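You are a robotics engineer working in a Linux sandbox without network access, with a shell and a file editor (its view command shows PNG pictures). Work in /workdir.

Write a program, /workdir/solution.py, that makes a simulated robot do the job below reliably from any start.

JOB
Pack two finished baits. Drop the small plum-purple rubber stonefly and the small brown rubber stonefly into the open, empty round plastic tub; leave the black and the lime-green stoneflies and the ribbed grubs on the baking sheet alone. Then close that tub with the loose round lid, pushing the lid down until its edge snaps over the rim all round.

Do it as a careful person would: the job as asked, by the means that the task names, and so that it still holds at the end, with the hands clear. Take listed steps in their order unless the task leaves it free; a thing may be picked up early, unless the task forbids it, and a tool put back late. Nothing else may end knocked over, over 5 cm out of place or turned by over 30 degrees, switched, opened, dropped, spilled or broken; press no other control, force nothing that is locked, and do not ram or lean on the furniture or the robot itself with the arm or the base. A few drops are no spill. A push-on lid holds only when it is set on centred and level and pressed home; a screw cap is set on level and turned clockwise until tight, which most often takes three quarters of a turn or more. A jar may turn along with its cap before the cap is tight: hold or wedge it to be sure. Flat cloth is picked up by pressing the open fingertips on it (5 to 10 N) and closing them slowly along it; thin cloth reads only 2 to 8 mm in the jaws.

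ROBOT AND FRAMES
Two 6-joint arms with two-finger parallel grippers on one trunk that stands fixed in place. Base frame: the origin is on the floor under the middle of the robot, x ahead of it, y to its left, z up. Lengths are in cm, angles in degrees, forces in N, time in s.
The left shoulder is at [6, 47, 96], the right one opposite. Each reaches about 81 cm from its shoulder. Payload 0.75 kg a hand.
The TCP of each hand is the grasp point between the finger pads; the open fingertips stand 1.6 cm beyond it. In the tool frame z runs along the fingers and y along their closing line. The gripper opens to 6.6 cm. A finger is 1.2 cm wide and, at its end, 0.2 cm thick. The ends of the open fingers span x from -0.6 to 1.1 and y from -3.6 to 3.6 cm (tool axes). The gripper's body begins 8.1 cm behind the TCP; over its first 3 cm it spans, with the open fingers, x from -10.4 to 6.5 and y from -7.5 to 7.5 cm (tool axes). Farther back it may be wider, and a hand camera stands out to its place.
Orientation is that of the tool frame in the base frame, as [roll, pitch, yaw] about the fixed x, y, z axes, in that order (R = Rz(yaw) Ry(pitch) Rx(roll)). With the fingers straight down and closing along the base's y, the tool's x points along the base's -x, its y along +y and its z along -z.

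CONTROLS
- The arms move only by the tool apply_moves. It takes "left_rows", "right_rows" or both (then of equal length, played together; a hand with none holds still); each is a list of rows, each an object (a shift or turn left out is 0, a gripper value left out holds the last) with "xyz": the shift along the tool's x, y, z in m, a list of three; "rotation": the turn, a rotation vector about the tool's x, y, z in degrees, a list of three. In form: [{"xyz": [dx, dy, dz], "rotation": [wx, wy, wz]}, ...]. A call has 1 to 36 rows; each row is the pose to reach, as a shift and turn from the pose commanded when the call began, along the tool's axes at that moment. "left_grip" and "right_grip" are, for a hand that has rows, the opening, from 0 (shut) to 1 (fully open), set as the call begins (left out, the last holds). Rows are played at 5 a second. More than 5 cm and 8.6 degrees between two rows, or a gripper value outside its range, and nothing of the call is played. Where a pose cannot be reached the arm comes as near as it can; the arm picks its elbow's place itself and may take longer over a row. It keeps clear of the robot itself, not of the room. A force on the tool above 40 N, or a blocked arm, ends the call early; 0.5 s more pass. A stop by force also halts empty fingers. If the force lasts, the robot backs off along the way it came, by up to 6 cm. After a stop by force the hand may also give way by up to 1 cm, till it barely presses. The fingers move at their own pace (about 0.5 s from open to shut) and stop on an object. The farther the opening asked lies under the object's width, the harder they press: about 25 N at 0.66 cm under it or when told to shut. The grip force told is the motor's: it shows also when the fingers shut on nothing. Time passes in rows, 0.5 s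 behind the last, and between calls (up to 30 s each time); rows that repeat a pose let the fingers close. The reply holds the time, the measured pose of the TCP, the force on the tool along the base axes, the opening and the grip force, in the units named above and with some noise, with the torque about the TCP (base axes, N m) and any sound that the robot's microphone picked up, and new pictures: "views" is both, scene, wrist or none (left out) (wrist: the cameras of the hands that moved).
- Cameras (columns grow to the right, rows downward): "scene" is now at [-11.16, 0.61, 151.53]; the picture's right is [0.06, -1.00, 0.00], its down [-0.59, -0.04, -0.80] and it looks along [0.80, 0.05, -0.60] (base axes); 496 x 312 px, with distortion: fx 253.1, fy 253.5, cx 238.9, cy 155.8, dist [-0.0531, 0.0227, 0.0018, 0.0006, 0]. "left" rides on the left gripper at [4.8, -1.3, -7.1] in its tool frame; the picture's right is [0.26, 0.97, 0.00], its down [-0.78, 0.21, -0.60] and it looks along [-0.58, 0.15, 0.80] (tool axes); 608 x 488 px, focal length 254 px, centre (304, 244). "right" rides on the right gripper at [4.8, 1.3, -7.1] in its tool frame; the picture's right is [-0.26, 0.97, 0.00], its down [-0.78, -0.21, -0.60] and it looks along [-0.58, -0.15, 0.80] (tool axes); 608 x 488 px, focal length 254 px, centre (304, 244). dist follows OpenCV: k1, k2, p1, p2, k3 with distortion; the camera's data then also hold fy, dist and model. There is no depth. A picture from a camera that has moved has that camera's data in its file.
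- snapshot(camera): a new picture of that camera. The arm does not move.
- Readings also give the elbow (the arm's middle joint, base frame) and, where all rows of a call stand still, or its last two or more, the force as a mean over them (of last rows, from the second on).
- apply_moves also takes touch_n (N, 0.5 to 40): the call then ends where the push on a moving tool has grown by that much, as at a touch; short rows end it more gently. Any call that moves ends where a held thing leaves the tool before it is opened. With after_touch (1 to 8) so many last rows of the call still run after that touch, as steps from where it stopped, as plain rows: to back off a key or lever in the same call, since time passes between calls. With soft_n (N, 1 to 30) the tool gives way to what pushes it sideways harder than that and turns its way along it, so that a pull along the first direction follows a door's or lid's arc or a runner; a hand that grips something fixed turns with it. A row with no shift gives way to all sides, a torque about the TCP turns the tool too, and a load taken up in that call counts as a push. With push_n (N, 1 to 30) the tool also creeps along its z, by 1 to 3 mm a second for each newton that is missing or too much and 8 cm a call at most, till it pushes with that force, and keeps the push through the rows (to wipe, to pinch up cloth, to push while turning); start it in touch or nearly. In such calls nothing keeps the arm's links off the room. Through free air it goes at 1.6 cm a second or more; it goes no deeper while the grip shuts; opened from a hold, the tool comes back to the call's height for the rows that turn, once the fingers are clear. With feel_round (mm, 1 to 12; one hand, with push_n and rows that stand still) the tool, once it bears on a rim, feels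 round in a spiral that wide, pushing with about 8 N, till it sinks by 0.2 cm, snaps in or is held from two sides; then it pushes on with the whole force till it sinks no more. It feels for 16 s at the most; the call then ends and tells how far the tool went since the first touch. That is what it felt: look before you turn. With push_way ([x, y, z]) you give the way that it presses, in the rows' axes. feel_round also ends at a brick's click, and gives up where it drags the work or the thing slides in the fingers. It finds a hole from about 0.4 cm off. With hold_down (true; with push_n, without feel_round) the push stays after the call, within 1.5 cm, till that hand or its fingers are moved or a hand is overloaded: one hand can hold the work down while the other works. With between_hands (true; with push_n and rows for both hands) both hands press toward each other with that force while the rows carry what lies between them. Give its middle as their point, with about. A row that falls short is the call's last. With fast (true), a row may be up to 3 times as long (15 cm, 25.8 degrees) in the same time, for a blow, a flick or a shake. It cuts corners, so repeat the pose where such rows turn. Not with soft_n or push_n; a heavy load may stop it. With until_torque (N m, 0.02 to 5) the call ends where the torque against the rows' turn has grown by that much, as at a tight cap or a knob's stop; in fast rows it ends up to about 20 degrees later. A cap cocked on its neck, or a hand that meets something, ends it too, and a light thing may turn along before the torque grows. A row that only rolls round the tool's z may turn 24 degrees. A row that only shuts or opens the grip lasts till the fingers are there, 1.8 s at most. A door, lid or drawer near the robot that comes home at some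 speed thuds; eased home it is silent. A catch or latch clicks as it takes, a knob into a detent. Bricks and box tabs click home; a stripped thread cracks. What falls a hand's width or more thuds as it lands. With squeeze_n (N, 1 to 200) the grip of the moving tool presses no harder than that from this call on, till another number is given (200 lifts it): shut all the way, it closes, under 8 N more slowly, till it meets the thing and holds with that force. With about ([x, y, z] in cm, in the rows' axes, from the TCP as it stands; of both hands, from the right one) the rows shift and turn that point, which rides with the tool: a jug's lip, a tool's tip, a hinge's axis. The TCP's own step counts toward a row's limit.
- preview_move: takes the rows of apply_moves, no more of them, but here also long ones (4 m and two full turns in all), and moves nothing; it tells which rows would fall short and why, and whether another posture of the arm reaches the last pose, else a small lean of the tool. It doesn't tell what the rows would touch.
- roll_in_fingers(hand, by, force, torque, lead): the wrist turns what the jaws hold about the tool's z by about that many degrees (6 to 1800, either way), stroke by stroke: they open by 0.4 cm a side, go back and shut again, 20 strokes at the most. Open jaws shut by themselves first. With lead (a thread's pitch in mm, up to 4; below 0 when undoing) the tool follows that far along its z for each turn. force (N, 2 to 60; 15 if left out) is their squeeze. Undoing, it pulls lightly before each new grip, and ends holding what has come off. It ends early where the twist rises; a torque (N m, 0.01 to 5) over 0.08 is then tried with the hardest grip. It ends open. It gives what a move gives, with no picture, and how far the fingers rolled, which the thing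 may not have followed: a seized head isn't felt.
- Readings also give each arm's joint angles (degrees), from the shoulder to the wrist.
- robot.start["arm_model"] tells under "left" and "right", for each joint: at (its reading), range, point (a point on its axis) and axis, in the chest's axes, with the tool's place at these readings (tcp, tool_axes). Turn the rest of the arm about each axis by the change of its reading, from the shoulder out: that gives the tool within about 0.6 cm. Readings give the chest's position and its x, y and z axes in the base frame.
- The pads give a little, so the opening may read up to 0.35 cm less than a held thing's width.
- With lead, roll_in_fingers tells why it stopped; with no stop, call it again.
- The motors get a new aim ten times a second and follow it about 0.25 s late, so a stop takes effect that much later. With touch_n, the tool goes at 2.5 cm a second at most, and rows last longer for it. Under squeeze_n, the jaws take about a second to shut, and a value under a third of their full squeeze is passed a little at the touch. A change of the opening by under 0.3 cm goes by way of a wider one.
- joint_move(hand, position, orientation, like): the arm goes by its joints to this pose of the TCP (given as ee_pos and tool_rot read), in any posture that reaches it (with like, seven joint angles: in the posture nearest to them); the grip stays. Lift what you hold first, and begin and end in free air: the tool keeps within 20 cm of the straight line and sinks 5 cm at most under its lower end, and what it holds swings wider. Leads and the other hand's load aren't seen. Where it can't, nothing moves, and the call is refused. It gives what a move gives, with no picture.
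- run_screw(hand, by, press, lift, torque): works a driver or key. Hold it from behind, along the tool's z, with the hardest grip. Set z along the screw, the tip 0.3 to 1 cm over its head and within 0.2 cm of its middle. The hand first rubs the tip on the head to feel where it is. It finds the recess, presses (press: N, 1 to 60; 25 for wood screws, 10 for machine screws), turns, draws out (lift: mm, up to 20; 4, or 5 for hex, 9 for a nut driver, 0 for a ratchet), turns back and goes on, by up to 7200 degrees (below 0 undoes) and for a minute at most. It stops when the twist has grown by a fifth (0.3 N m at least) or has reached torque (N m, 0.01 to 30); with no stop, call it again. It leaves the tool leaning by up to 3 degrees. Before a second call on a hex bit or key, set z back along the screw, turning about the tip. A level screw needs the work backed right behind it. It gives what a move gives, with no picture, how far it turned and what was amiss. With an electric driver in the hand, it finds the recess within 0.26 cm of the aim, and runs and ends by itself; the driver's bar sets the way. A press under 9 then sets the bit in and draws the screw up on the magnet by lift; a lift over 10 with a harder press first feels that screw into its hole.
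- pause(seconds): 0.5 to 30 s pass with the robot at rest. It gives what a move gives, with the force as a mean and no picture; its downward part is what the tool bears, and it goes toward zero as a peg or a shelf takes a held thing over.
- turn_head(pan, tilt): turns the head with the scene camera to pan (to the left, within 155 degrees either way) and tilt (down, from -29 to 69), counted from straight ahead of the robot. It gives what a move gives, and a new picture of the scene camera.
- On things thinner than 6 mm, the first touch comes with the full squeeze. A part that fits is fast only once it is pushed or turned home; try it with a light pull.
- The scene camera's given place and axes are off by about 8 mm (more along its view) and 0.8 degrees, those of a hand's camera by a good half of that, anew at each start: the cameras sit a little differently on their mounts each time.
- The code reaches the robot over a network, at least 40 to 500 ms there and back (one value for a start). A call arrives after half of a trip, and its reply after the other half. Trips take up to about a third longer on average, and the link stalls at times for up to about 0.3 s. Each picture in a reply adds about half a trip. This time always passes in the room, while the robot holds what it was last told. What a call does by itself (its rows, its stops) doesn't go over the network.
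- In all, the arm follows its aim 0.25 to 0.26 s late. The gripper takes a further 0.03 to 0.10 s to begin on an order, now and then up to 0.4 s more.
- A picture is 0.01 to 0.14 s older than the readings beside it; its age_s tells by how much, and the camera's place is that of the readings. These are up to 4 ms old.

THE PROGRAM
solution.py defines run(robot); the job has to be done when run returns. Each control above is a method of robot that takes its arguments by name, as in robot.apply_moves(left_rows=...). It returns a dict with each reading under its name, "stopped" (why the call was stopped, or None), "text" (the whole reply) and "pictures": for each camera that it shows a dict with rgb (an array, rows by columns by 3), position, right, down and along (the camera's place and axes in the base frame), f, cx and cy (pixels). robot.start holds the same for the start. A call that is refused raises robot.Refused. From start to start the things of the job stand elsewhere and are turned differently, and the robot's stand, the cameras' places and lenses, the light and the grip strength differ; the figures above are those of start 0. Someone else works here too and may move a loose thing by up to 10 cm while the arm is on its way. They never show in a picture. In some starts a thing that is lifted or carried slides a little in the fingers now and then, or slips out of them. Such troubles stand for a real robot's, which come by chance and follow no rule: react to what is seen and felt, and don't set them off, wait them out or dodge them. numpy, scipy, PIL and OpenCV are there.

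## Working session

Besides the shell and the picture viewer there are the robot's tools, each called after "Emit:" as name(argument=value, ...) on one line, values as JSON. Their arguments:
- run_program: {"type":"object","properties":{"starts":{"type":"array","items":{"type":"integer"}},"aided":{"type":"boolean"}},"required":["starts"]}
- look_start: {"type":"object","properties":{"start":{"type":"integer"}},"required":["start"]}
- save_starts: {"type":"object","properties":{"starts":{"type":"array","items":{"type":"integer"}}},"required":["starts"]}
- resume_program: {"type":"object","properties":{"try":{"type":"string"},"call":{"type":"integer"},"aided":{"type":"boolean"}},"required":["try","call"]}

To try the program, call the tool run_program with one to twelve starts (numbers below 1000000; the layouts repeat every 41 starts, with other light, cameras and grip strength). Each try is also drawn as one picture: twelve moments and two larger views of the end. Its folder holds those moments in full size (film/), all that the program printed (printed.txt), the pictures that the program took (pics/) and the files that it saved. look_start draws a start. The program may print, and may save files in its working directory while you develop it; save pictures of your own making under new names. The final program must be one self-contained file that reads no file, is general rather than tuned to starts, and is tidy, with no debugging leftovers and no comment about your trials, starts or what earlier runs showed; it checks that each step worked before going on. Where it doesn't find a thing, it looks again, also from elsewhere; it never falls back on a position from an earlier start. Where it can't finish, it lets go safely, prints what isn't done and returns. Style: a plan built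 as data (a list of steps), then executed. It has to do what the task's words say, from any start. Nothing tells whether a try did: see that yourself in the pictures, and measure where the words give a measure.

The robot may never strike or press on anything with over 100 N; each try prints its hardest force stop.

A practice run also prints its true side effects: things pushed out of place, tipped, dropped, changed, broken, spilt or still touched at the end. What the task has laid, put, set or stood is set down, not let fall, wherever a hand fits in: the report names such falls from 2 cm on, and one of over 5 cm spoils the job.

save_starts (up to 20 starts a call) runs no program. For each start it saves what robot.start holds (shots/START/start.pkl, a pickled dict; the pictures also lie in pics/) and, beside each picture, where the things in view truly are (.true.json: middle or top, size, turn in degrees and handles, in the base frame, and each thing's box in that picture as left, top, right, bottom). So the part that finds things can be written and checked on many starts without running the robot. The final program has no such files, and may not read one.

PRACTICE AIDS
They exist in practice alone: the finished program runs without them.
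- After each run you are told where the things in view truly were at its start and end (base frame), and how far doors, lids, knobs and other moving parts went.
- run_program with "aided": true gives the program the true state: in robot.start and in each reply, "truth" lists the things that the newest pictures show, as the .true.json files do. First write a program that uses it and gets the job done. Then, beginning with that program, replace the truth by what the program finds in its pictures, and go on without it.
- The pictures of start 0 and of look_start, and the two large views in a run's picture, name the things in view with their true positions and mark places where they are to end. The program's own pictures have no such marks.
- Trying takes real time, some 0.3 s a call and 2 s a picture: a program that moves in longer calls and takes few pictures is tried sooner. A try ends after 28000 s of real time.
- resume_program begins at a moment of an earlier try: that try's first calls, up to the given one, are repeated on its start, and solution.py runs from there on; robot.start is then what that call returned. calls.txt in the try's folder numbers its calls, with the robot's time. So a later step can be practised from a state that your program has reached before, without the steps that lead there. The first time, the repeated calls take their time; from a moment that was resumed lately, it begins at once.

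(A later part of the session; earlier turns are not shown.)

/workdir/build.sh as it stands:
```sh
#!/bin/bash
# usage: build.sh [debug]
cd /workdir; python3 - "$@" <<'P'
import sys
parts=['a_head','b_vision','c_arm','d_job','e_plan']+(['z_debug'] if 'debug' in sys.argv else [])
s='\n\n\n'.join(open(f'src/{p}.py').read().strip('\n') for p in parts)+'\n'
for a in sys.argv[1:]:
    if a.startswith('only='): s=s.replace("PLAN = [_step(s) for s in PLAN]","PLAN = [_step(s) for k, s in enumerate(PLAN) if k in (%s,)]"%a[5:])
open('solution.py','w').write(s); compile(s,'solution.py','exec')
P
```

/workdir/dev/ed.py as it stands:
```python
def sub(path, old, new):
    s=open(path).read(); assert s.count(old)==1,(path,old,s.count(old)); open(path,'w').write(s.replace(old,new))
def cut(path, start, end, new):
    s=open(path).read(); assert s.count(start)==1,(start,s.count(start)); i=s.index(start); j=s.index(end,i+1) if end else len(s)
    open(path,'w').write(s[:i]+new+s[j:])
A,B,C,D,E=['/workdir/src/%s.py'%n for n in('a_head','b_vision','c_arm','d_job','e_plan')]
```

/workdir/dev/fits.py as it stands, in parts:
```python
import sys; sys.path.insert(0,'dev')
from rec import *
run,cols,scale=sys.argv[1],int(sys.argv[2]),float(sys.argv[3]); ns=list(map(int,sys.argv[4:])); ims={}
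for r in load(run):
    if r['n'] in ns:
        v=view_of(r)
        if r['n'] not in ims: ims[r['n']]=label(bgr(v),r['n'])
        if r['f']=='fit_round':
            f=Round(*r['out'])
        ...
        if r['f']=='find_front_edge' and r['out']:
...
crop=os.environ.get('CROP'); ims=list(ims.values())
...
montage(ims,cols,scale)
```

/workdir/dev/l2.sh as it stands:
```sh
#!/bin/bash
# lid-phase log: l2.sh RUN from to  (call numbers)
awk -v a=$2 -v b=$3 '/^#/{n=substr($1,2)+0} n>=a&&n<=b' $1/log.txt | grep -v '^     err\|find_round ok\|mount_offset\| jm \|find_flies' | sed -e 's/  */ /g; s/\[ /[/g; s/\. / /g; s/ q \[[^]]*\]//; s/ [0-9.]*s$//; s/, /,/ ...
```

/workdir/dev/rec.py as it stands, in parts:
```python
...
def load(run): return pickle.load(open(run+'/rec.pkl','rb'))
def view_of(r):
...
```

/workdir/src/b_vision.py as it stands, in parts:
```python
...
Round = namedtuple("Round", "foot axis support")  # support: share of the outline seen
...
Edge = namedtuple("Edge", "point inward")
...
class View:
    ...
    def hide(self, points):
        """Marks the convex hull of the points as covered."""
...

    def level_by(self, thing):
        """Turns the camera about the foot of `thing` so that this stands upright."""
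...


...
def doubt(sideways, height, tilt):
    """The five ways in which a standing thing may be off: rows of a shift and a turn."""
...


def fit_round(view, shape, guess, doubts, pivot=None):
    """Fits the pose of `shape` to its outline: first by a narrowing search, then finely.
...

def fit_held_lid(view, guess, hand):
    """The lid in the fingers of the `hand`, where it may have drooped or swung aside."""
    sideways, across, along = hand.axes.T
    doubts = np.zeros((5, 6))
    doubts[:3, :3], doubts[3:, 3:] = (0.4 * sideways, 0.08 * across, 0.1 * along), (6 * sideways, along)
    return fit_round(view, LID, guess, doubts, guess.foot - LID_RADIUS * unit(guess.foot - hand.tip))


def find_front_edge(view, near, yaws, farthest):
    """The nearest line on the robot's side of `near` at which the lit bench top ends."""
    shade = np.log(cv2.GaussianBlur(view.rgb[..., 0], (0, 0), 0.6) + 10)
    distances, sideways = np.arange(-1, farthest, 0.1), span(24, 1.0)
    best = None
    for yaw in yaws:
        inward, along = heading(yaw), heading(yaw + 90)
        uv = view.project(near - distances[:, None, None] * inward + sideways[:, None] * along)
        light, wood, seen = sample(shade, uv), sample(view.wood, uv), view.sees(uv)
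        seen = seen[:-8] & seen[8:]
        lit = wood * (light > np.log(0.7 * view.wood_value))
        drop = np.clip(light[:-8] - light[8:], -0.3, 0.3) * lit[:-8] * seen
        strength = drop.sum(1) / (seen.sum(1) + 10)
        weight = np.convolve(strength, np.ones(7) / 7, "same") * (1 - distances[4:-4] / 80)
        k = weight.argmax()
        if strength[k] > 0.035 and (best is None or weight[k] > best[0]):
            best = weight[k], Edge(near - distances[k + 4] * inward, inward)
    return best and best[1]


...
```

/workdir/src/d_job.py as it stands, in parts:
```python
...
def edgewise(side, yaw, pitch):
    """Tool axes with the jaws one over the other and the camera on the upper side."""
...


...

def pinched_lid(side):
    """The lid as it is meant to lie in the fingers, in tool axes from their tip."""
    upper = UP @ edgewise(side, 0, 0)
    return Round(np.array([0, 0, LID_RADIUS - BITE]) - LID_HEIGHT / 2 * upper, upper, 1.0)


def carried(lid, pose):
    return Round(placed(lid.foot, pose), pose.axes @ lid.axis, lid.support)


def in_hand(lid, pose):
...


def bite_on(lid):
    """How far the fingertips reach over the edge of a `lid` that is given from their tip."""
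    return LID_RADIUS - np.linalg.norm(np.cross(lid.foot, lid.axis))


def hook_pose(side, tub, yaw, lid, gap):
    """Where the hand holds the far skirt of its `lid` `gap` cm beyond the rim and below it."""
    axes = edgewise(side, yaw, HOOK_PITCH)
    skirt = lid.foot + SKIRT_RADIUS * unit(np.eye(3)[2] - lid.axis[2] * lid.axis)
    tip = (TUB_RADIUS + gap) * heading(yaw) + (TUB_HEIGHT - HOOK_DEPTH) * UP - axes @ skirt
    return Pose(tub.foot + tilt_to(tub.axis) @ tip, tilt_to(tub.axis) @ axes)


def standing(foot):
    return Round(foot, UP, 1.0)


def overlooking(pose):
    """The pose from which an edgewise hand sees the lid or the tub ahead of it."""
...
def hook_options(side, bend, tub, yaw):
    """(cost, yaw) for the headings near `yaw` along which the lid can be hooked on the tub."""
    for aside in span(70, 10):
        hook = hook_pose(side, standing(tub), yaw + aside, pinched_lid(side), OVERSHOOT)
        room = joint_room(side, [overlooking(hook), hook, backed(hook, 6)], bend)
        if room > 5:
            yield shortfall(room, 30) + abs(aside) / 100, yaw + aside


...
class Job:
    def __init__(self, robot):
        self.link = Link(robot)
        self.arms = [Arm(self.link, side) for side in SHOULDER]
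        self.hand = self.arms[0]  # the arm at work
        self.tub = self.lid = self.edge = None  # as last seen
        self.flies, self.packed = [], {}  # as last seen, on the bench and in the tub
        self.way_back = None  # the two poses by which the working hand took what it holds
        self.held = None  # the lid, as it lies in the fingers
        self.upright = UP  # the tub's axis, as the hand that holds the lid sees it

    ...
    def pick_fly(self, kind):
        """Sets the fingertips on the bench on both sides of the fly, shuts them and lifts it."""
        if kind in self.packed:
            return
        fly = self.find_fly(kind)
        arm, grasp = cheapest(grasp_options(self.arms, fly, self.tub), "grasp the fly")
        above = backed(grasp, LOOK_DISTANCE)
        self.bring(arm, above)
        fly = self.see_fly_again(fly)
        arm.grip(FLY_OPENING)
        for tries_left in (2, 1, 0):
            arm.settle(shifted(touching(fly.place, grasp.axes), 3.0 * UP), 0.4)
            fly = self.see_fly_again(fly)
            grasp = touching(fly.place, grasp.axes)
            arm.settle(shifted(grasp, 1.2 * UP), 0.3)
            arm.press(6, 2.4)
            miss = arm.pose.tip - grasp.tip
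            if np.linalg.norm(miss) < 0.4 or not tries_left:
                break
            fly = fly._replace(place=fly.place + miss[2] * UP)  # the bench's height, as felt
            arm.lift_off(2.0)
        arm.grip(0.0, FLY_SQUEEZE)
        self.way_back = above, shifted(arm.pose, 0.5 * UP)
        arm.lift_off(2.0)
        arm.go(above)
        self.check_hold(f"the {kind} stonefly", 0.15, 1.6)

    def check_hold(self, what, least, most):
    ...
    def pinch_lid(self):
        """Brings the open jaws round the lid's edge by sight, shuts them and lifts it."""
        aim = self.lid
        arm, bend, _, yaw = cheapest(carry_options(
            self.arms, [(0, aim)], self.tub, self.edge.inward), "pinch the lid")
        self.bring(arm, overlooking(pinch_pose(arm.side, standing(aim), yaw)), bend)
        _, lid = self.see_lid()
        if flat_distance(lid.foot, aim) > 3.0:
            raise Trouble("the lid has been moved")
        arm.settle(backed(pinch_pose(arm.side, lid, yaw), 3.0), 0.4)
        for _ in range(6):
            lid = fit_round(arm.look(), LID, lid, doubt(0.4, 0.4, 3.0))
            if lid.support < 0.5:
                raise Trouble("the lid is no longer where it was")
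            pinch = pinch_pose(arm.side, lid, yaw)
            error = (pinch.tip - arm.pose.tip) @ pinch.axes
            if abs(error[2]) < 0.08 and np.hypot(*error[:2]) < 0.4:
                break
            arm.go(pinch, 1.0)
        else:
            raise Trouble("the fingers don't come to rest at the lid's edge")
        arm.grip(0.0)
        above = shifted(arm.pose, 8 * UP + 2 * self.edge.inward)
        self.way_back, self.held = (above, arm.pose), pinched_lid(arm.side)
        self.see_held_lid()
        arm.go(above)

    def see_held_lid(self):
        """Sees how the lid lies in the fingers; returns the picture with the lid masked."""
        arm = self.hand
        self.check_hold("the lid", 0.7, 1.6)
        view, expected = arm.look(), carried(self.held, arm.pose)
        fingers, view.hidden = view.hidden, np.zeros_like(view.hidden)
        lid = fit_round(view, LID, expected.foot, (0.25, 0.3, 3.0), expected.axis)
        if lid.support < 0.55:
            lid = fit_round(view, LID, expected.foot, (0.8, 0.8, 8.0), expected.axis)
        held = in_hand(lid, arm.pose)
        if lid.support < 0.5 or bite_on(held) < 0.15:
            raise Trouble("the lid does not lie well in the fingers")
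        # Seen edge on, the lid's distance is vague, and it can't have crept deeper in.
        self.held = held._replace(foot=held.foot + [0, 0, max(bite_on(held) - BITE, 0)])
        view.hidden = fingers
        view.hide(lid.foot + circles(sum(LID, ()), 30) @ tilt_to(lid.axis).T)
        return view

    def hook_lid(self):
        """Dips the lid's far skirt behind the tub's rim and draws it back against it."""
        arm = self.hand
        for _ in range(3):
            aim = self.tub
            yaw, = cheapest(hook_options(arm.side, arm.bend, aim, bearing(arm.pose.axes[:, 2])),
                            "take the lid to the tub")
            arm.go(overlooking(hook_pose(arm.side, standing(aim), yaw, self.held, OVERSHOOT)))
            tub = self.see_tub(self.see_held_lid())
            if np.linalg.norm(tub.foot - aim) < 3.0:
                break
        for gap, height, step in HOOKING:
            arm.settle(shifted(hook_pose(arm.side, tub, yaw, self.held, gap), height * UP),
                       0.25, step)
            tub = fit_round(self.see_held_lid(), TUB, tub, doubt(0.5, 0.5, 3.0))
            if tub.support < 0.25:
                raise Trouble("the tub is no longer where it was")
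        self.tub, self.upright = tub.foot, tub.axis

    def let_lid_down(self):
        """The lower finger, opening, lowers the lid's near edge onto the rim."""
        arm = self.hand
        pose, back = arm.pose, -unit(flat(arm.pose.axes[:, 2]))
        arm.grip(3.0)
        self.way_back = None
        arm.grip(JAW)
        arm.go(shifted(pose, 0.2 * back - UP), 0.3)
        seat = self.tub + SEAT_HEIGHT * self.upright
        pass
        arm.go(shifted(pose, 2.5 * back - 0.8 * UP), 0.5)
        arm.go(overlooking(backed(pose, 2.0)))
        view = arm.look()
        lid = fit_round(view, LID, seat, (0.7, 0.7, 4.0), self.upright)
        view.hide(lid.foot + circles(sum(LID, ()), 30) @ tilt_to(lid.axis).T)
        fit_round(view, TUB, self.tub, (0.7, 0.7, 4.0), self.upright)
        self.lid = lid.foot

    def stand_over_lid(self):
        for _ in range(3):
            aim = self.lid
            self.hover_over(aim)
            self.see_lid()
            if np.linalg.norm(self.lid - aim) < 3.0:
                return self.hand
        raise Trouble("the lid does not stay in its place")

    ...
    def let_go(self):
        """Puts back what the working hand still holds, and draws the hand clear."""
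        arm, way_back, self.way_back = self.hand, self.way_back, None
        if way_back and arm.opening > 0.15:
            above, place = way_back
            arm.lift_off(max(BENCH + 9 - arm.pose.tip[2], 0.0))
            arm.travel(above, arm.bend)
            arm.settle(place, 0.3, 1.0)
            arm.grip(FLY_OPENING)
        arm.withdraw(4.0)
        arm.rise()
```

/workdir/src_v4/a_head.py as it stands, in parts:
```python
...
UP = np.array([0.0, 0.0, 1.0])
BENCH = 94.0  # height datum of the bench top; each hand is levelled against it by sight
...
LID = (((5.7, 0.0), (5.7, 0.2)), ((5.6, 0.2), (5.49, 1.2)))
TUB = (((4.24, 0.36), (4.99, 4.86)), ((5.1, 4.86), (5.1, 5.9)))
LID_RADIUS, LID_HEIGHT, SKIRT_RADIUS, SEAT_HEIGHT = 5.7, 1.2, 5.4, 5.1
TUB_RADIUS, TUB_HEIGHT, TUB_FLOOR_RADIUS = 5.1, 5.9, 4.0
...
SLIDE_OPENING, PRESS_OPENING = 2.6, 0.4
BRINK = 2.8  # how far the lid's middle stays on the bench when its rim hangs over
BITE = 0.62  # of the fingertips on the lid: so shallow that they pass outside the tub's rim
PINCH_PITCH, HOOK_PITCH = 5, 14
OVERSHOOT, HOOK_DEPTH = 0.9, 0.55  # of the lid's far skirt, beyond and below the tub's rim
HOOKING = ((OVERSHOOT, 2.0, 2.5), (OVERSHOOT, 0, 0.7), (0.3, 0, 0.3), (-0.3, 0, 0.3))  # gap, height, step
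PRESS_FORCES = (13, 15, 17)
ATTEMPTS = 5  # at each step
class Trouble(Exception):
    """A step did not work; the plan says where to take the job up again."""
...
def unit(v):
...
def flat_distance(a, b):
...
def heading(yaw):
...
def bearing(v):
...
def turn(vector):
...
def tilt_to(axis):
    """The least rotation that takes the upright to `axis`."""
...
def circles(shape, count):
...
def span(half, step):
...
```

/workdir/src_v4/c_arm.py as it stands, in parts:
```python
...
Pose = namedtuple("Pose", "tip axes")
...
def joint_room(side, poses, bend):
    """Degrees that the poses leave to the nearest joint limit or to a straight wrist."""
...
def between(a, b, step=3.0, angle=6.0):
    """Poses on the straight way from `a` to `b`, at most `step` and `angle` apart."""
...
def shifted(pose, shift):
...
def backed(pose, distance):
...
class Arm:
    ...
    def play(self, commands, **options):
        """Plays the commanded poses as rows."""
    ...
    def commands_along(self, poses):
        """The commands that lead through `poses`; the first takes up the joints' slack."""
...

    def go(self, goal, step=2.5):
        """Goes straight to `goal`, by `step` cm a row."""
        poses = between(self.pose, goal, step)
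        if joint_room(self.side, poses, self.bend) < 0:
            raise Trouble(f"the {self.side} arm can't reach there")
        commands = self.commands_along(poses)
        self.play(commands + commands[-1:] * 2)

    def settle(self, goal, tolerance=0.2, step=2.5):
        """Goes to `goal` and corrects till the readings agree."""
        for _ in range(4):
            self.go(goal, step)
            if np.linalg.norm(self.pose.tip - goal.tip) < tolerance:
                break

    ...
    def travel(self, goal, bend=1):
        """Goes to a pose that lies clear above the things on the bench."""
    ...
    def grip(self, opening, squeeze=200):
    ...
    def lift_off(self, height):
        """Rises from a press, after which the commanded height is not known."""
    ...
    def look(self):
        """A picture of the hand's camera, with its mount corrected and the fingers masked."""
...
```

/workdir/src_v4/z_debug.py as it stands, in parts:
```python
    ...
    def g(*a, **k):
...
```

```bash
cd /workdir; cat runs/032_start7/out.txt runs/032_start3/out.txt | cut -c1-200; cat dev/fing2.py | head -40
```

```text
1.5 200 0.98 0.95 0.95 0.97 0.97/t7/4.69
2.4 200 0.84 0.69 0.66 0.66 0.66/t18/3.79
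0.62 200 1.12 1.12 LOST w 7 (right hand): the held thing left the tool; th [ 39.17 -22.39 106.12]
[44.7, -21.5, 94.6] 0
1.5 200 0.99 0.92 0.73 0.73 0.73/t45/5.12
2.4 200 0.86 0.70 0.66 0.66 0.66/t14/3.62
0.62 200 1.06 1.06 1.06 1.06 1.06/t4/5.59
1.5 200 1.03 0.97 0.97 0.97 1.00/t6/4.71
2.4 200 0.86 0.72 0.71 0.71 0.71/t15/3.66
0.62 200 1.08 1.05 1.04 1.04 1.04/t15/5.69
1.5 200 1.00 0.99 0.99 0.99 0.97/t6/4.72
2.4 200 0.89 0.68 0.67 0.67 0.67/t15/3.61
0.62 200 LOST  [ 27.16 -23.81 102.97]
.slide_lid_to_edge()
                                                                         ~~~~~~~~~~^^
  File "solution.py", line 903, in survey
    raise Trouble("the tub, the lid or the bench's edge is not to be seen")
<run_path>.Trouble: the tub, the lid or the bench's edge is not to be seen

1.5 200 0.99 0.94 0.93 0.96 0.96/t8/5.37
2.4 200 0.85 0.68 0.63 0.63 0.63/t17/4.52
0.62 200 1.10 1.10 1.10 1.10 1.07/t6/6.19
1.5 200 0.95 0.94 0.93 0.93 0.90/t11/5.29
2.4 200 0.82 0.67 0.63 0.63 0.63/t16/4.56
0.62 200 1.08 1.06 1.06 1.06 1.06/t11/6.11
1.5 200 0.96 0.95 0.95 0.95 0.94/t8/5.30
2.4 200 0.83 0.62 0.62 0.62 0.59/t21/4.59
0.62 200 1.11 1.04 1.04 1.02 1.05/t18/6.25
1.5 200 0.94 0.93 0.91 0.90 0.89/t13/5.29
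2.4 200 0.78 0.65 0.65 0.65 0.65/t16/4.52
0.62 200 1.09 1.05 1.05 1.05 1.05/t7/6.28
1.5 200 0.95 0.95 0.95 0.94 0.94/t9/5.36
2.4 200 0.82 0.67 0.66 0.61 0.60/t21/4.49
0.62 200 1.07 1.07 0.00 LOST ow 1 (left hand): the held thing left the tool; th [ 27.6   -3.25 106.67]
[0, 0, 0] -1
import sys; sys.path.insert(0,'dev')
from fing import *
from scipy.ndimage import map_coordinates, gaussian_filter
from scipy.optimize import minimize
def outline(x):
    P=[];Q=[]
    for sy in(-1,1):
        a=np.array([x[0],sy*x[1],x[2]]); b=np.array([x[3],sy*3.3,x[2]])
        c=[a+1.5*np.array([x[4],sy*x[5],-1]),a,b,b+1.5*np.array([x[6],0,-1])][::sy]
        for u,v in zip(c,c[1:]):
            for t in np.linspace(.1,.9,8): P.append(u+(v-u)*t); Q.append(u+(v-u)*(t+.01))
    return np.array(P),np.array(Q)
def score(g,side,x,offs,d,cap=0.9):
    c,A=nominal(side); P,Q=outline(x); offs=np.atleast_2d(offs)
    p=proj(P[None]-offs[:,None],c,A); t=proj(Q[None]-offs[:,None],c,A)-p; t/=np.linalg.norm(t,axis=-1,keepdims=True)
    n=np.stack([-t[...,1],t[...,0]],-1)
    f=lambda q: map_coordinates(g,[q[...,1],q[...,0]],order=1)
    return np.tanh((f(p+d*n)-f(p-d*n))/cap).mean(1)
def calib(im,side,x):
    g=np.log(im.max(2)+15.0); o=np.zeros(3)
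    for span,step,d in((1.6,0.2,4),(0.3,0.06,1.5),(0.08,0.02,1.0)):
        r=np.arange(-span,span+1e-6,step); offs=o+np.stack(np.meshgrid(r,r,r),-1).reshape(-1,3)
        sc=score(gaussian_filter(g,d/2),side,x,offs,d); o=offs[sc.argmax()]
    return o,sc.max()
if __name__=='__main__':
    D=[(side,pickle.load(open(f'shots/{s}/start.pkl','rb'))['pictures'][side]['rgb']) for s in range(30) for side in['left','right']]
    x=np.array([0.6,3.3,1.6,-0.6,0.35,0.4,0.0])
    for it in range(4):
        res=[calib(im,side,x) for side,im in D]; O=np.array([r[0] for r in res]); S=np.array([r[1] for r in res])
        print(x,O.mean(0),O.std(0),abs(O).max(0),S.mean(),S.min())
        G=[gaussian_filter(np.log(im.max(2)+15.0),1.2) for _,im in D]
        def f(y):
            xx=x.copy(); xx[[0,1,3,4,5,6]]=y
            return -np.mean([score(g,side,xx,o,2)[0] for g,(side,_),o in zip(G,D,O)])
        x[[0,1,3,4,5,6]]=minimize(f,x[[0,1,3,4,5,6]],method='Powell',options=dict(xtol=1e-2,ftol=1e-4,direc=np.eye(6)*0.05)).x
    print(S.round(2))
```

```bash
cd /workdir; cp -r src src_v5; python3 - <<'P'
exec(open('dev/ed.py').read())
sub(A,'''BITE = 0.62  # of the fingertips on the lid: so shallow that they pass outside the tub's rim
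PINCH_PITCH, HOOK_PITCH = 5, 14
''','''BITE = 1.6  # how far the fingertips reach over the lid's edge
PINCH_PITCH, HOOK_TILT, LOWERING_PITCH = 5, 21, 28
''')
sub(A,'''PRESS_FORCES =''','''LOWERING = ((0.2, 1.3), (0.5, 0.5), (0.7, -0.8), (2.5, -0.6))  # the lower fingertip, from the rim
LOOSE_OPENING = 3.0
PRESS_FORCES =''')
cut(B,'def fit_held_lid','def find_front_edge','''def fit_held_lid(view, guess, hand):
    """The lid in the fingers of the `hand`, where it may have drooped or swung aside."""
    sideways, across, along = hand.axes.T
    doubts = np.zeros((5, 6))
    doubts[:3, :3] = 0.25 * sideways, 0.08 * across, 0.1 * along
    doubts[3:, 3:] = 5 * sideways, along
    pivot = guess.foot - LID_RADIUS * unit(np.cross(sideways, guess.axis) * (guess.axis @ across))
    return fit_round(view, LID, guess, doubts, pivot)


''')
cut(D,'def pinched_lid','def carried','''def pinched_lid(side, droop=0.0):
    """The lid as it is meant to lie in the fingers, in tool axes from their tip."""
    upper = UP @ edgewise(side, 0, 0)
    rotation = turn(droop * np.cross(upper, UP))
    return Round(rotation @ (LID_RADIUS * UP) - BITE * UP - LID_HEIGHT / 2 * upper,
                 rotation @ upper, 1.0)


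def droop_of(lid):
    """The angle by which a `lid` that is given in tool axes hangs down from the fingers."""
    return np.degrees(np.arcsin(lid.axis[2]))


''')
cut(D,'def bite_on','def hook_pose','')
sub(D,'axes = edgewise(side, yaw, HOOK_PITCH)','axes = edgewise(side, yaw, max(HOOK_TILT - droop_of(lid), 0))')
sub(D,'''def standing(foot):''','''def lowering_poses(side, tub, yaw):
    """The way on which the lower finger slips from under the lid and past the tub's near rim."""
    axes, rotation = edgewise(side, yaw, LOWERING_PITCH), tilt_to(tub.axis)
    middle = LOOSE_OPENING / 2 * axes @ pinched_lid(side).axis
    return [Pose(tub.foot + rotation @ (middle - (TUB_RADIUS + gap) * heading(yaw)
                                        + (TUB_HEIGHT + height) * UP), rotation @ axes)
            for gap, height in LOWERING]


def standing(foot):''')
sub(D,'''room = joint_room(side, [overlooking(hook), hook, backed(hook, 6)], bend)''','''leaving = lowering_poses(side, standing(tub), yaw + aside)
        room = joint_room(side, [overlooking(hook), hook, *leaving, overlooking(leaving[-1])], bend)''')
cut(D,'''        arm.grip(0.0)
        above = shifted(arm.pose, 8''','    def hook_lid','''        arm.grip(0.0)
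        low = shifted(arm.pose, 1.2 * UP)
        inside = shifted(low, 5 * self.edge.inward)
        self.way_back = [arm.pose, low, inside, shifted(inside, 7 * UP)]
        self.held = pinched_lid(arm.side)
        self.check_hold("the lid", 0.4, 1.6)
        arm.follow(self.way_back[1:])

    def see_held_lid(self):
        """Sees how the lid lies in the fingers; returns the picture with the lid masked."""
        arm = self.hand
        self.check_hold("the lid", 0.4, 1.6)
        view, pose = arm.look(), arm.pose
        fingers, view.hidden = view.hidden, np.zeros_like(view.hidden)
        lid = fit_held_lid(view, carried(self.held, pose), pose)
        for droop in (0, 12, 24, 36):
            if lid.support < 0.6:
                other = fit_held_lid(view, carried(pinched_lid(arm.side, droop), pose), pose)
                lid = max(lid, other, key=lambda fit: fit.support)
        self.held = in_hand(lid, pose)
        if lid.support < 0.5 or droop_of(self.held) > 28:
            raise Trouble("the lid does not lie well in the fingers")
        view.hidden = fingers
        view.hide(lid.foot + circles(sum(LID, ()), 30) @ tilt_to(lid.axis).T)
        return view

''')
cut(D,'    def let_lid_down','    def stand_over_lid','''    def let_lid_down(self):
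        """The lower finger lowers the lid's near edge onto the rim and slips out."""
        arm = self.hand
        way = lowering_poses(arm.side, Round(self.tub, self.upright, 1.0), bearing(arm.pose.axes[:, 2]))
        arm.grip(LOOSE_OPENING)
        self.way_back = None
        for pose in way:
            arm.go(pose, 0.4)
            arm.look()
        arm.go(overlooking(way[-1]))
        view = arm.look()
        lid = fit_round(view, LID, Round(self.tub + SEAT_HEIGHT * self.upright, self.upright, 1.0),
                        doubt(0.7, 0.7, 4.0))
        view.hide(lid.foot + circles(sum(LID, ()), 30) @ tilt_to(lid.axis).T)
        fit_round(view, TUB, Round(self.tub, self.upright, 1.0), doubt(0.7, 0.7, 4.0))
        self.lid = lid.foot

''')
sub(D,'self.way_back = above, shifted(arm.pose, 0.5 * UP)','self.way_back = [shifted(arm.pose, 0.5 * UP), above]')
sub(D,'# the two poses by which the working hand took what it holds','# the poses by which the working hand lifted what it holds')
sub(D,'''            above, place = way_back
            arm.lift_off(max(BENCH + 9 - arm.pose.tip[2], 0.0))
            arm.travel(above, arm.bend)
            arm.settle(place, 0.3, 1.0)
''','''            arm.lift_off(max(BENCH + 9 - arm.pose.tip[2], 0.0))
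            arm.travel(way_back[-1], arm.bend)
            arm.follow(way_back[::-1], 1.0)
''')
cut(C,'    def go(self','    def settle','''    def follow(self, goals, step=2.5):
        """Goes in straight lines through the `goals`, by `step` cm a row."""
        poses = [pose for a, b in zip([self.pose, *goals], goals) for pose in between(a, b, step)]
        if joint_room(self.side, poses, self.bend) < 0:
            raise Trouble(f"the {self.side} arm can't reach there")
        commands = self.commands_along(poses)
        self.play(commands + commands[-1:] * 2)

    def go(self, goal, step=2.5):
        self.follow([goal], step)

''')
P
python3 - <<'P'
exec(open('/workdir/dev/rec.py').read().split("if __name__")[0])
for s in('left','right'):
    h=pinched_lid(s,15); print(h,droop_of(h)); pose=Pose(np.zeros(3),edgewise(s,0,0)); g=carried(h,pose); print(g)
    sideways, across, along = pose.axes.T
    print(g.foot - LID_RADIUS * unit(np.cross(sideways, g.axis) * (g.axis @ across)))
P
```

```text
Round(foot=array([0.  , 2.08, 3.91]), axis=array([-0.  , -0.97,  0.26]), support=1.0) 15.000000000000002
Round(foot=array([ 3.91,  0.  , -2.08]), axis=array([0.26, 0.  , 0.97]), support=1.0)
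[-1.6 -0.  -0.6]
Round(foot=array([ 0.  , -2.08,  3.91]), axis=array([-0.  ,  0.97,  0.26]), support=1.0) 15.000000000000002
Round(foot=array([ 3.91,  0.  , -2.08]), axis=array([ 0.26, -0.  ,  0.97]), support=1.0)
[-1.6  0.  -0.6]
```

```bash
cd /workdir; python3 - <<'P'
exec(open('dev/ed.py').read())
sub(D,'abs(error[2]) < 0.08','abs(error[2]) < 0.15')
P
./build.sh debug only=0,6,7,8,9,10
```

```text
(no output)
```

Emit:
run_program(starts=[7,8,3], aided=true)

```text
start 7: the program ran to its end; ended at 176 s after 86 calls; force stops 0; side effects: none; picture: runs/034_start7/film.png
truly, at the start (base frame, cm): plum stonefly middle [44.5, 4.1, 94.3], turned -81.0 degrees; bait tub middle [45.3, -7.5, 97.0], turned -44.0 degrees; brown stonefly middle [49.1, 8.0, 94.3], turned 47.0 degrees; tub lid middle [52.0, -25.0, 94.6], turned -90.0 degrees; hook drawer middle [53.6, -9.6, 83.5], slid to 0.0 (shut 0.0, open 30.0)
truly, at the end (base frame, cm): plum stonefly middle [44.5, 4.1, 94.3], turned -81.0 degrees; bait tub middle [42.2, -7.7, 97.0], turned -41.0 degrees; tool drawer middle [53.6, -52.4, 83.5], slid to 0.0 (shut 0.0, open 30.0); tub lid middle [42.2, -7.7, 99.7], turned -88.0 degrees
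truly, parts that move: hook drawer slides from 0 (shut) to 300 (open) mm: 0 at the start, 0 to 0 on the way, 0 at the end; tool drawer slides from 0 (shut) to 300 (open) mm: 0 at the start, 0 to 0 on the way, 0 at the end
done

start 8: the program ran to its end; ended at 263 s after 128 calls; force stops 0; side effects: none; picture: runs/034_start8/film.png
truly, at the start (base frame, cm): plum stonefly middle [52.8, 20.7, 94.3], turned 42.0 degrees; bait tub middle [50.9, 1.5, 97.0], turned -153.0 degrees; brown stonefly middle [39.9, 12.0, 94.3], turned -160.0 degrees; tool drawer middle [53.6, -42.4, 83.5], slid to 0.0 (shut 0.0, open 30.0); tub lid middle [52.0, -15.0, 94.6], turned -90.0 degrees
truly, at the end (base frame, cm): bait tub middle [49.1, 1.8, 97.0], turned -157.0 degrees; tool drawer middle [53.6, -42.4, 83.5], slid to 0.0 (shut 0.0, open 30.0)
truly, parts that move: tool drawer slides from 0 (shut) to 300 (open) mm: 0 at the start, 0 to 0 on the way, 0 at the end; hook drawer slides from 0 (shut) to 300 (open) mm: 0 at the start, 0 to 0 on the way, 0 at the end
pinch the lid: the lid has been moved
pinch the lid: the lid has been moved
pinch the lid: the lid has been moved
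done

start 3: the program ran to its end; ended at 225 s after 108 calls; force stops 0; side effects: none; picture: runs/034_start3/film.png
truly, at the start (base frame, cm): plum stonefly middle [48.1, 26.9, 94.3], turned -166.0 degrees; bait tub middle [39.8, 8.6, 97.0], turned 74.0 degrees; brown stonefly middle [28.1, 22.2, 94.3], turned 136.0 degrees; jug cap middle [61.9, 17.0, 101.2], turned -90.0 degrees; tool drawer middle [43.6, -32.4, 83.5], slid to 0.0 (shut 0.0, open 30.0); tub lid middle [42.0, -5.0, 94.6], turned -90.0 degrees; tub lid middle [62.9, 14.7, 99.9], turned -90.0 degrees; hook drawer middle [43.6, 10.4, 83.5], slid to 0.0 (shut 0.0, open 30.0); plastisol puck middle [62.9, 14.7, 96.7], turned -90.0 degrees; bait tub middle [62.9, 14.7, 97.4], turned -90.0 degrees; chartreuse bottle cap middle [56.0, -82.0, 108.0], turned -90.0 degrees
truly, at the end (base frame, cm): plum stonefly middle [48.1, 26.9, 94.3], turned -166.0 degrees; bait tub middle [37.9, 9.4, 97.0], turned 70.0 degrees; brown stonefly middle [28.1, 22.2, 94.3], turned 136.0 degrees; tool drawer middle [43.6, -32.4, 83.5], slid to 0.0 (shut 0.0, open 30.0); tub lid middle [38.1, 9.2, 99.6], turned -83.0 degrees; chartreuse bottle cap middle [56.0, -82.0, 108.0], turned -90.0 degrees
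truly, parts that move: tool drawer slides from 0 (shut) to 300 (open) mm: 0 at the start, 0 to 0 on the way, 0 at the end; hook drawer slides from 0 (shut) to 300 (open) mm: 0 at the start, 0 to 0 on the way, 0 at the end
done
```

```bash
cd /workdir; dev/l2.sh runs/034_start7 30 86; echo; grep -n "TROUBLE" -B8 runs/034_start8/log.txt | grep -v 'err\|find_round ok' | cut -c1-170 | head -40
```

```text
#30 r9 tip [41.07 -21.07 102.12] op 6.6
#31 r2 right 0.39 tip [41.23 -20.97 102.13] op 2.59
#32 r6 tip [41.01 -20.96 96.55] op 2.59
#33 r13 push_n: 7 tip [41.01 -20.86 95.13] op 2.55 [7.1,2.7,19.4]
#34 r7 push_n: 7 tip [39.96 -20.99 95.16] op 2.62 [15.4,8.4,12.4]
#35 r3 tip [39.21 -21.1 95.81] op 2.58
#36 r2 tip [39.26 -21.04 96.86] op 2.58
#38 r9 tip [34.97 -21.21 104.79] op 2.58
#39 r2 right 1.0 tip [34.94 -21.21 105.09] op 6.59
#40 S tub[45.3,-7.5,97.0] t0  lid[37.8,-21.9,94.6] t0
 fit [37.79 -21.19 93.77] axis [-1 -0.6] sup 0.96
 find_front_edge [35.99 -21.26 93.77] 2.0
== pinch the lid
#41 r3 tip [34.75 -21.33 111.65] op 6.59
#43 r7 tip [29.73 -21.48 102.85] op 6.59
#44 S tub[45.3,-7.5,97.0] t0  lid[37.8,-21.9,94.6] t0
 fit [37.58 -23.22 94.09] axis [-1.1 3 ] sup 0.71
#45 r6 tip [30.49 -23.55 95.72] op 6.59
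#46 S tub[45.3,-7.5,97.0] t0  lid[37.8,-21.9,94.6] t0
 fit [37.59 -22.75 94.23] axis [-1.5 3.1] sup 0.99
#47 r7 tip [33.51 -22.74 95.65] op 6.59
#48 S tub[45.3,-7.5,97.0] t0  lid[37.8,-21.9,94.6] t0
 fit [37.53 -22.69 94.21] axis [-1.4 3 ] sup 0.98
#49 r2 right 0.0 tip [33.58 -22.6 95.68] op 0.99
#50 r10 tip [38.64 -22.37 104.02] op 0.91
== hook the lid on the tub
#51 r10 tip [38.43 -7.99 111.55] op 0.73
#52 S tub[45.3,-7.5,97.0] t0  lid[41.2,-7.3,108.6] t45
 fit [42.19 -8 110.57] axis [8.7 -0.6] sup 0.31
 fit [42.19 -8 110.57] axis [8.7 -0.6] sup 0.31
 fit [41.16 -8.09 107.93] axis [35 1.9] sup 0.49
 fit [40.62 -8.05 107.39] axis [41.2 -0 ] sup 0.62
 fit [44.55 -9.01 93.54] axis [0.1 2.8] sup 0.65
#53 r7 tip [42.17 -8.63 106.12] op 0.69
#54 S tub[45.3,-7.5,97.0] t0  lid[45.8,-8.0,103.8] t25
 fit [45.86 -9.05 103.57] axis [18.1 2.8] sup 0.54
 fit [46.01 -8.27 103.83] axis [14.6 3.8] sup 0.53
 fit [45.96 -8.21 103.68] axis [16.4 3.3] sup 0.53
 fit [45.72 -8.42 102.89] axis [25.1 2.5] sup 0.49
 fit [45.72 -8.4 102.89] axis [25.1 2.6] sup 0.50
 fit [44.87 -8.78 93.84] axis [-0.2 2.7] sup 0.54
#55 r7 tip [42.26 -8.06 104.23] op 0.69
#56 r4 tip [42.23 -8.03 103.85] op 0.69
#57 S tub[45.2,-7.5,97.0] t1  lid[45.8,-7.3,101.6] t26
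 fit [45.67 -8.42 101.01] axis [22.4 2 ] sup 0.68
 fit [44.79 -8.62 93.9 ] axis [0.3 2.8] sup 0.47
#58 r5 tip [41.66 -7.83 103.56] op 0.69
#59 r5 tip [41.6 -7.76 103.69] op 0.71
#60 S tub[44.7,-7.4,97.0] t0  lid[45.3,-7.1,101.5] t24
 fit [45.08 -8.2 100.93] axis [21 2.2] sup 0.68
 fit [44.25 -8.51 93.88] axis [-0.3 2.7] sup 0.46
#61 r7 tip [40.44 -7.93 104 ] op 0.7
#62 S tub[43.8,-7.5,97.0] t0  lid[44.1,-7.3,101.8] t25
 fit [44.07 -8.29 101.63] axis [16.3 3.3] sup 0.48
 fit [44.45 -7.7 102.48] axis [6.8 3.2] sup 0.37
 fit [44.24 -8.51 101.54] axis [17.8 4.2] sup 0.62
 fit [43.42 -8.64 93.87] axis [-0.3 2.7] sup 0.49
== let the lid down
#63 r2 right 0.45 tip [40.41 -8.01 103.98] op 2.99
#64 r9 tip [38.81 -8.35 102.41] op 2.99
#65 S tub[43.1,-7.5,97.0] t0  lid[43.0,-7.4,100.9] t15
#66 r6 tip [38.46 -8.33 101.58] op 2.99
#67 S tub[43.0,-7.5,97.0] t0  lid[42.7,-7.4,100.5] t11
#68 r7 tip [38.42 -8.3 101.11] op 2.91
#69 S tub[43.0,-7.4,97.0] t0  lid[42.7,-7.3,100.3] t8
#70 r9 tip [36.32 -8.74 100.35] op 2.98
#71 S tub[41.6,-7.7,98.3] t23  lid[40.3,-7.8,101.6] t12
#72 r7 tip [32.81 -8.65 109.27] op 3.04
#73 S tub[42.2,-7.7,97.0] t0  lid[42.2,-7.7,99.7] t0
 fit [41.66 -8.9 98.35] axis [0.2 3.3] sup 0.85
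 fit [41.5 -9.12 93.33] axis [-1.1 2.6] sup 0.18
== press the lid home
#74 r1 tip [32.82 -8.49 109.9 ] op 3.04
#76 r5 tip [40.5 -10.43 109.26] op 3.04
#77 r2 right 1.0 tip [40.56 -10.34 109.27] op 6.6
#78 S tub[42.2,-7.7,97.0] t0  lid[42.2,-7.7,99.7] t0
 fit [42.09 -7.07 98.94] axis [-1 -0.6] sup 0.93
#79 r2 right 0.06 tip [40.63 -10.25 109.31] op 0.32
#80 r7 tip [42.24 -7.03 101.4 ] op 0.32
#81 r16 push_n: 13 tip [42.38 -6.91 100.19] op 0.32 [11.0,11.1,20.8]
#82 r3 tip [42.22 -7.04 100.77] op 0.32 heard: snap
#83 r2 tip [42.16 -7.05 102.1 ] op 0.32
#85 r7 tip [40.43 -10.42 109.55] op 0.32
#86 r19 tip [30.1 -46.91 116.31] op 0.32

59-#30 t62 r r3  tip [ 34.44 -13.38 109.75] op 6.59  q [ 50.  20.  53.   0. 107.   0.]
60-#31 t66 r jm  tip [ 30.51 -13.79 111.04] op 6.59  q [  83.   -9.  125.  -94.   69. -155.]
61-#32 t68 r r7  tip [ 30.26 -14.29 102.31] op 6.59  q [ 83.   2. 134.  79. -72.  47.]
63-#33 snapshot right pl[52.8, 20.7, 94.3] y42 tub[50.9, 1.5, 97.0] t0 br[39.9, 12.0, 94.3] y-160 lid[39.2, -12.0, 94.6] t0
64-    mount_offset (array([-0.44,  0.38, -0.28]), np.float32(0.34434143)) 0.1s
65-    fit_round [ 40.43 -14.86  91.71] axis [2.9 4.7] sup 0.67 0.3s
67:!! TROUBLE the lid has been moved
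--
110-#54 t113 r r3  tip [ 33.75 -13.39 111.  ] op 6.61  q [ 50.  18.  52.   0. 108.  -0.]
111-#55 t117 r jm  tip [ 29.48 -14.02 111.04] op 6.61  q [  85.   -9.  126.  -93.   71. -155.]
112-#56 t120 r r7  tip [ 29.36 -14.7  102.1 ] op 6.61  q [ 85.   1. 136.  80. -74.  47.]
114-#57 snapshot right pl[52.8, 20.7, 94.3] y42 tub[50.9, 1.5, 97.0] t0 br[39.9, 12.0, 94.3] y-160 lid[38.3, -12.2, 94.6] t0
115-    mount_offset (array([-0.62,  0.14,  0.2 ]), np.float32(0.41977057)) 0.2s
116-    fit_round [ 39.59 -15.09  91.65] axis [3.  4.8] sup 0.72 0.5s
118:!! TROUBLE the lid has been moved
--
143-#67 t145 r r3  tip [ 35.04 -14.84 109.85] op 6.61  q [ 48.  20.  52.   0. 110.  -0.]
144-#68 t149 r jm  tip [ 29.41 -14.11 111.04] op 6.61  q [  85.  -10.  126.  -93.   71. -155.]
145-#69 t152 r r7  tip [ 29.12 -14.53 102.71] op 6.61  q [ 85.   1. 135.  81. -74.  46.]
147-#70 snapshot right pl[52.8, 20.7, 94.3] y42 tub[50.9, 1.5, 97.0] t0 br[39.9, 12.0, 94.3] y-160 lid[38.3, -12.2, 94.6] t0
148-    mount_offset (array([-0.62,  0.1 ,  0.22]), np.float32(0.4161605)) 0.2s
149-    fit_round [ 39.53 -15.12  91.65] axis [3.  4.8] sup 0.65 0.6s
151:!! TROUBLE the lid has been moved
```

```bash
cd /workdir; python3 dev/fits.py runs/034_start7 3 0.9 52 62 65 69 71 73
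```

```text
(no output)
```

View /workdir/dev/a.png

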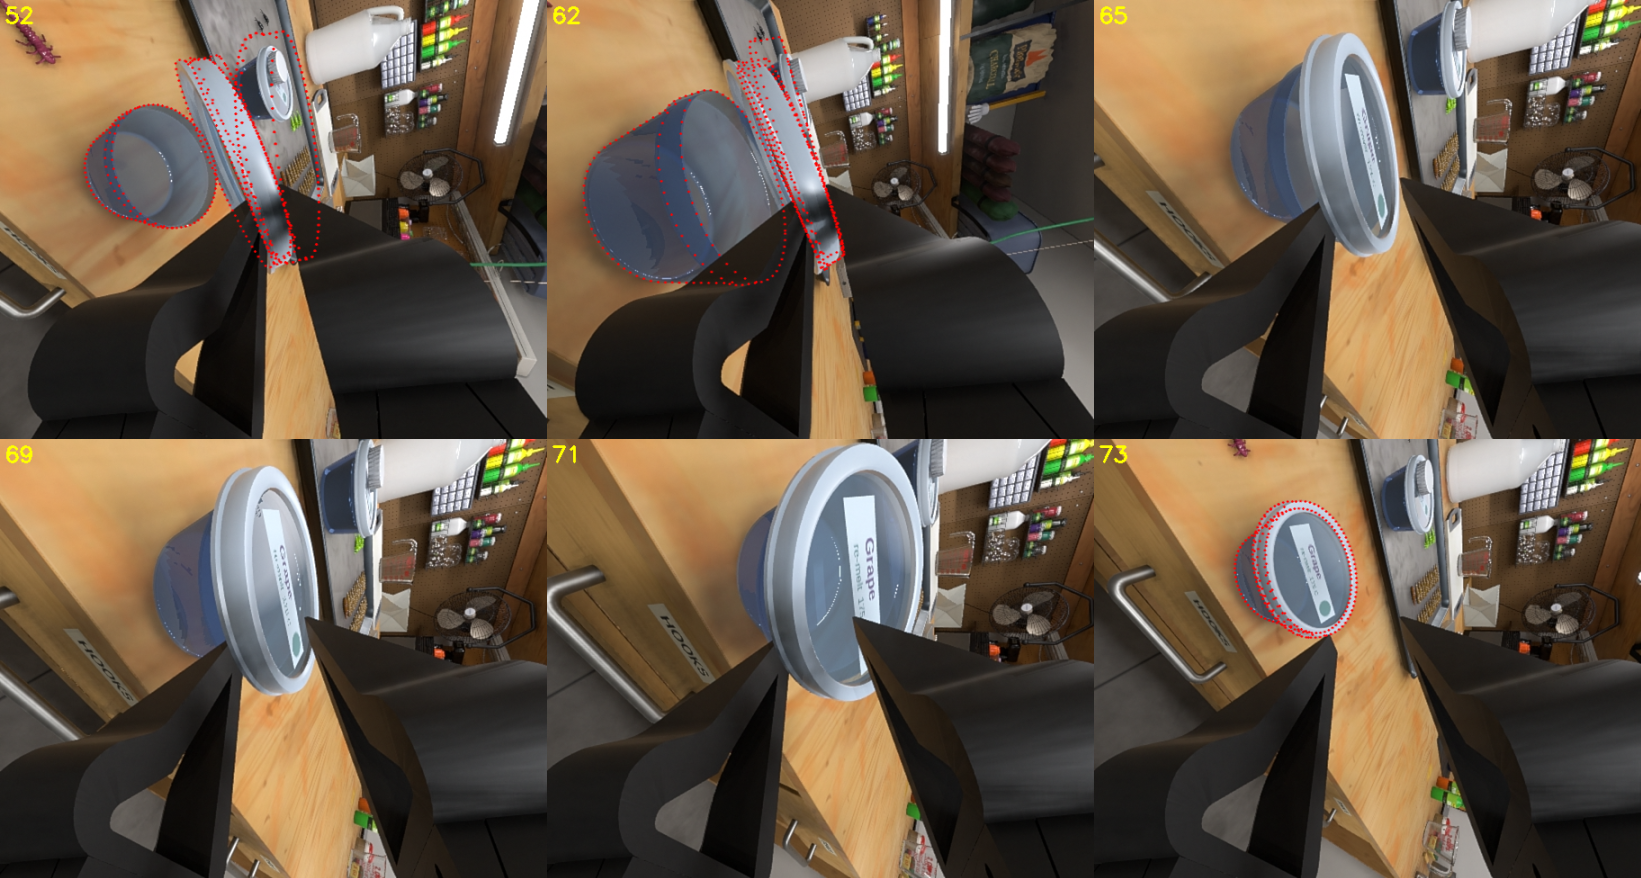

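```bash
cd /workdir; python3 - <<'P'
exec(open('dev/ed.py').read())
sub(A,'BITE = 1.6 ','BITE = 2.0 ')
sub(A,'BRINK = 2.8 ','BRINK = 2.4 ')
sub(A,'PINCH_PITCH, HOOK_TILT, LOWERING_PITCH = 5, 21, 28','PINCH_PITCH, HOOK_TILT, LOWERING_PITCH = 5, 21, 32')
sub(A,'((0.2, 1.3), (0.5, 0.5), (0.7, -0.8), (2.5, -0.6))','((-1.0, 1.4), (0.0, 0.9), (1.0, 0.7), (3.0, 0.7))')
sub(B,'0.25 * sideways, 0.08 * across, 0.1 * along','0.25 * sideways, 0.08 * across, 0.15 * along')
sub(B,'''    pivot = guess.foot - LID_RADIUS * unit(np.cross(sideways, guess.axis) * (guess.axis @ across))
''','''    ahead = unit(along - (along @ guess.axis) * guess.axis)
    pivot = guess.foot - LID_RADIUS * ahead + LID_HEIGHT / 2 * guess.axis
''')
sub(D,'''    return Round(rotation @ (LID_RADIUS * UP) - BITE * UP - LID_HEIGHT / 2 * upper,
                 rotation @ upper, 1.0)''','''    return Round(rotation @ (LID_RADIUS * UP - LID_HEIGHT / 2 * upper) - BITE * UP,
                 rotation @ upper, 1.0)''')
sub(D,'max(HOOK_TILT - droop_of(lid), 0)','max(HOOK_TILT - droop_of(lid), PINCH_PITCH)')
sub(D,'''        low = shifted(arm.pose, 1.2 * UP)
        inside = shifted(low, 5 * self.edge.inward)
        self.way_back = [arm.pose, low, inside, shifted(inside, 7 * UP)]
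''','''        low = shifted(arm.pose, 1.8 * UP)
        free = flat_distance(self.lid, self.tub) - LID_RADIUS - TUB_RADIUS - 1.5
        inside = shifted(low, np.clip(free, 0, 5) * self.edge.inward)
        self.way_back = [arm.pose, low, inside, shifted(inside, 9 * UP)]
''')
sub(D,'for droop in (0, 12, 24, 36):','for droop in (0, 10, 20):')
sub(D,'droop_of(self.held) > 28','droop_of(self.held) > 30')
P
cat > dev/t_edge.py <<'P'
exec(open('dev/rec.py').read().split("if __name__")[0])
import glob
for run in sys.argv[1:]:
    try: R=load(run)
    except Exception: continue
    last=None; out=[]
    for r in R:
        if r['f']=='find_front_edge' and r['out'] : e=Edge(*r['out'])
        if r['f']=='find_round' and r['out'] and 'slide' in r['step']: last=Round(*r['out'])
        if r['f']=='find_round' and r['out'] and 'pinch' in r['step'] and last is not None:
            v=view_of(r); lid=Round(*r['out']); v.level_by(lid)
            g=find_front_edge(v,lid.foot,bearing(e.inward)+span(10,1.0),15)
            out.append('%.1f/%s'%((last.foot-e.point)@e.inward,g and '%.1f(%.0f)'%((lid.foot-g.point)@g.inward,bearing(g.inward)-bearing(e.inward))))
    print(run,*out)
P
python3 dev/t_edge.py runs/028* runs/029* runs/030* runs/034*
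```

```text
runs/028_start0
runs/028_start2 3.1/2.6(9)
runs/028_start3 3.2/1.3(3)
runs/028_start7
runs/029_start0
runs/029_start1 3.3/3.4(4)
runs/029_start4 3.1/3.5(3)
runs/029_start5 2.9/3.3(-2)
runs/029_start6 3.2/3.3(0) 2.8/3.1(-1)
runs/029_start7
runs/030_start0 2.9/3.3(4) 2.9/3.1(3) 2.8/3.1(3) 2.8/3.1(3) 2.7/3.0(3)
runs/030_start10 3.2/3.4(0)
runs/030_start7 1.7/2.0(-3) 1.7/2.0(-3)
runs/030_start8 1.3/1.5(-5) 1.3/1.6(-5) 1.1/1.5(-4)
runs/034_start3 3.1/1.2(3)
runs/034_start7 1.8/2.0(-3)
runs/034_start8 3.2/3.4(-6) 2.2/2.4(-6) 2.2/2.4(-6) 2.5/2.4(-7)
```

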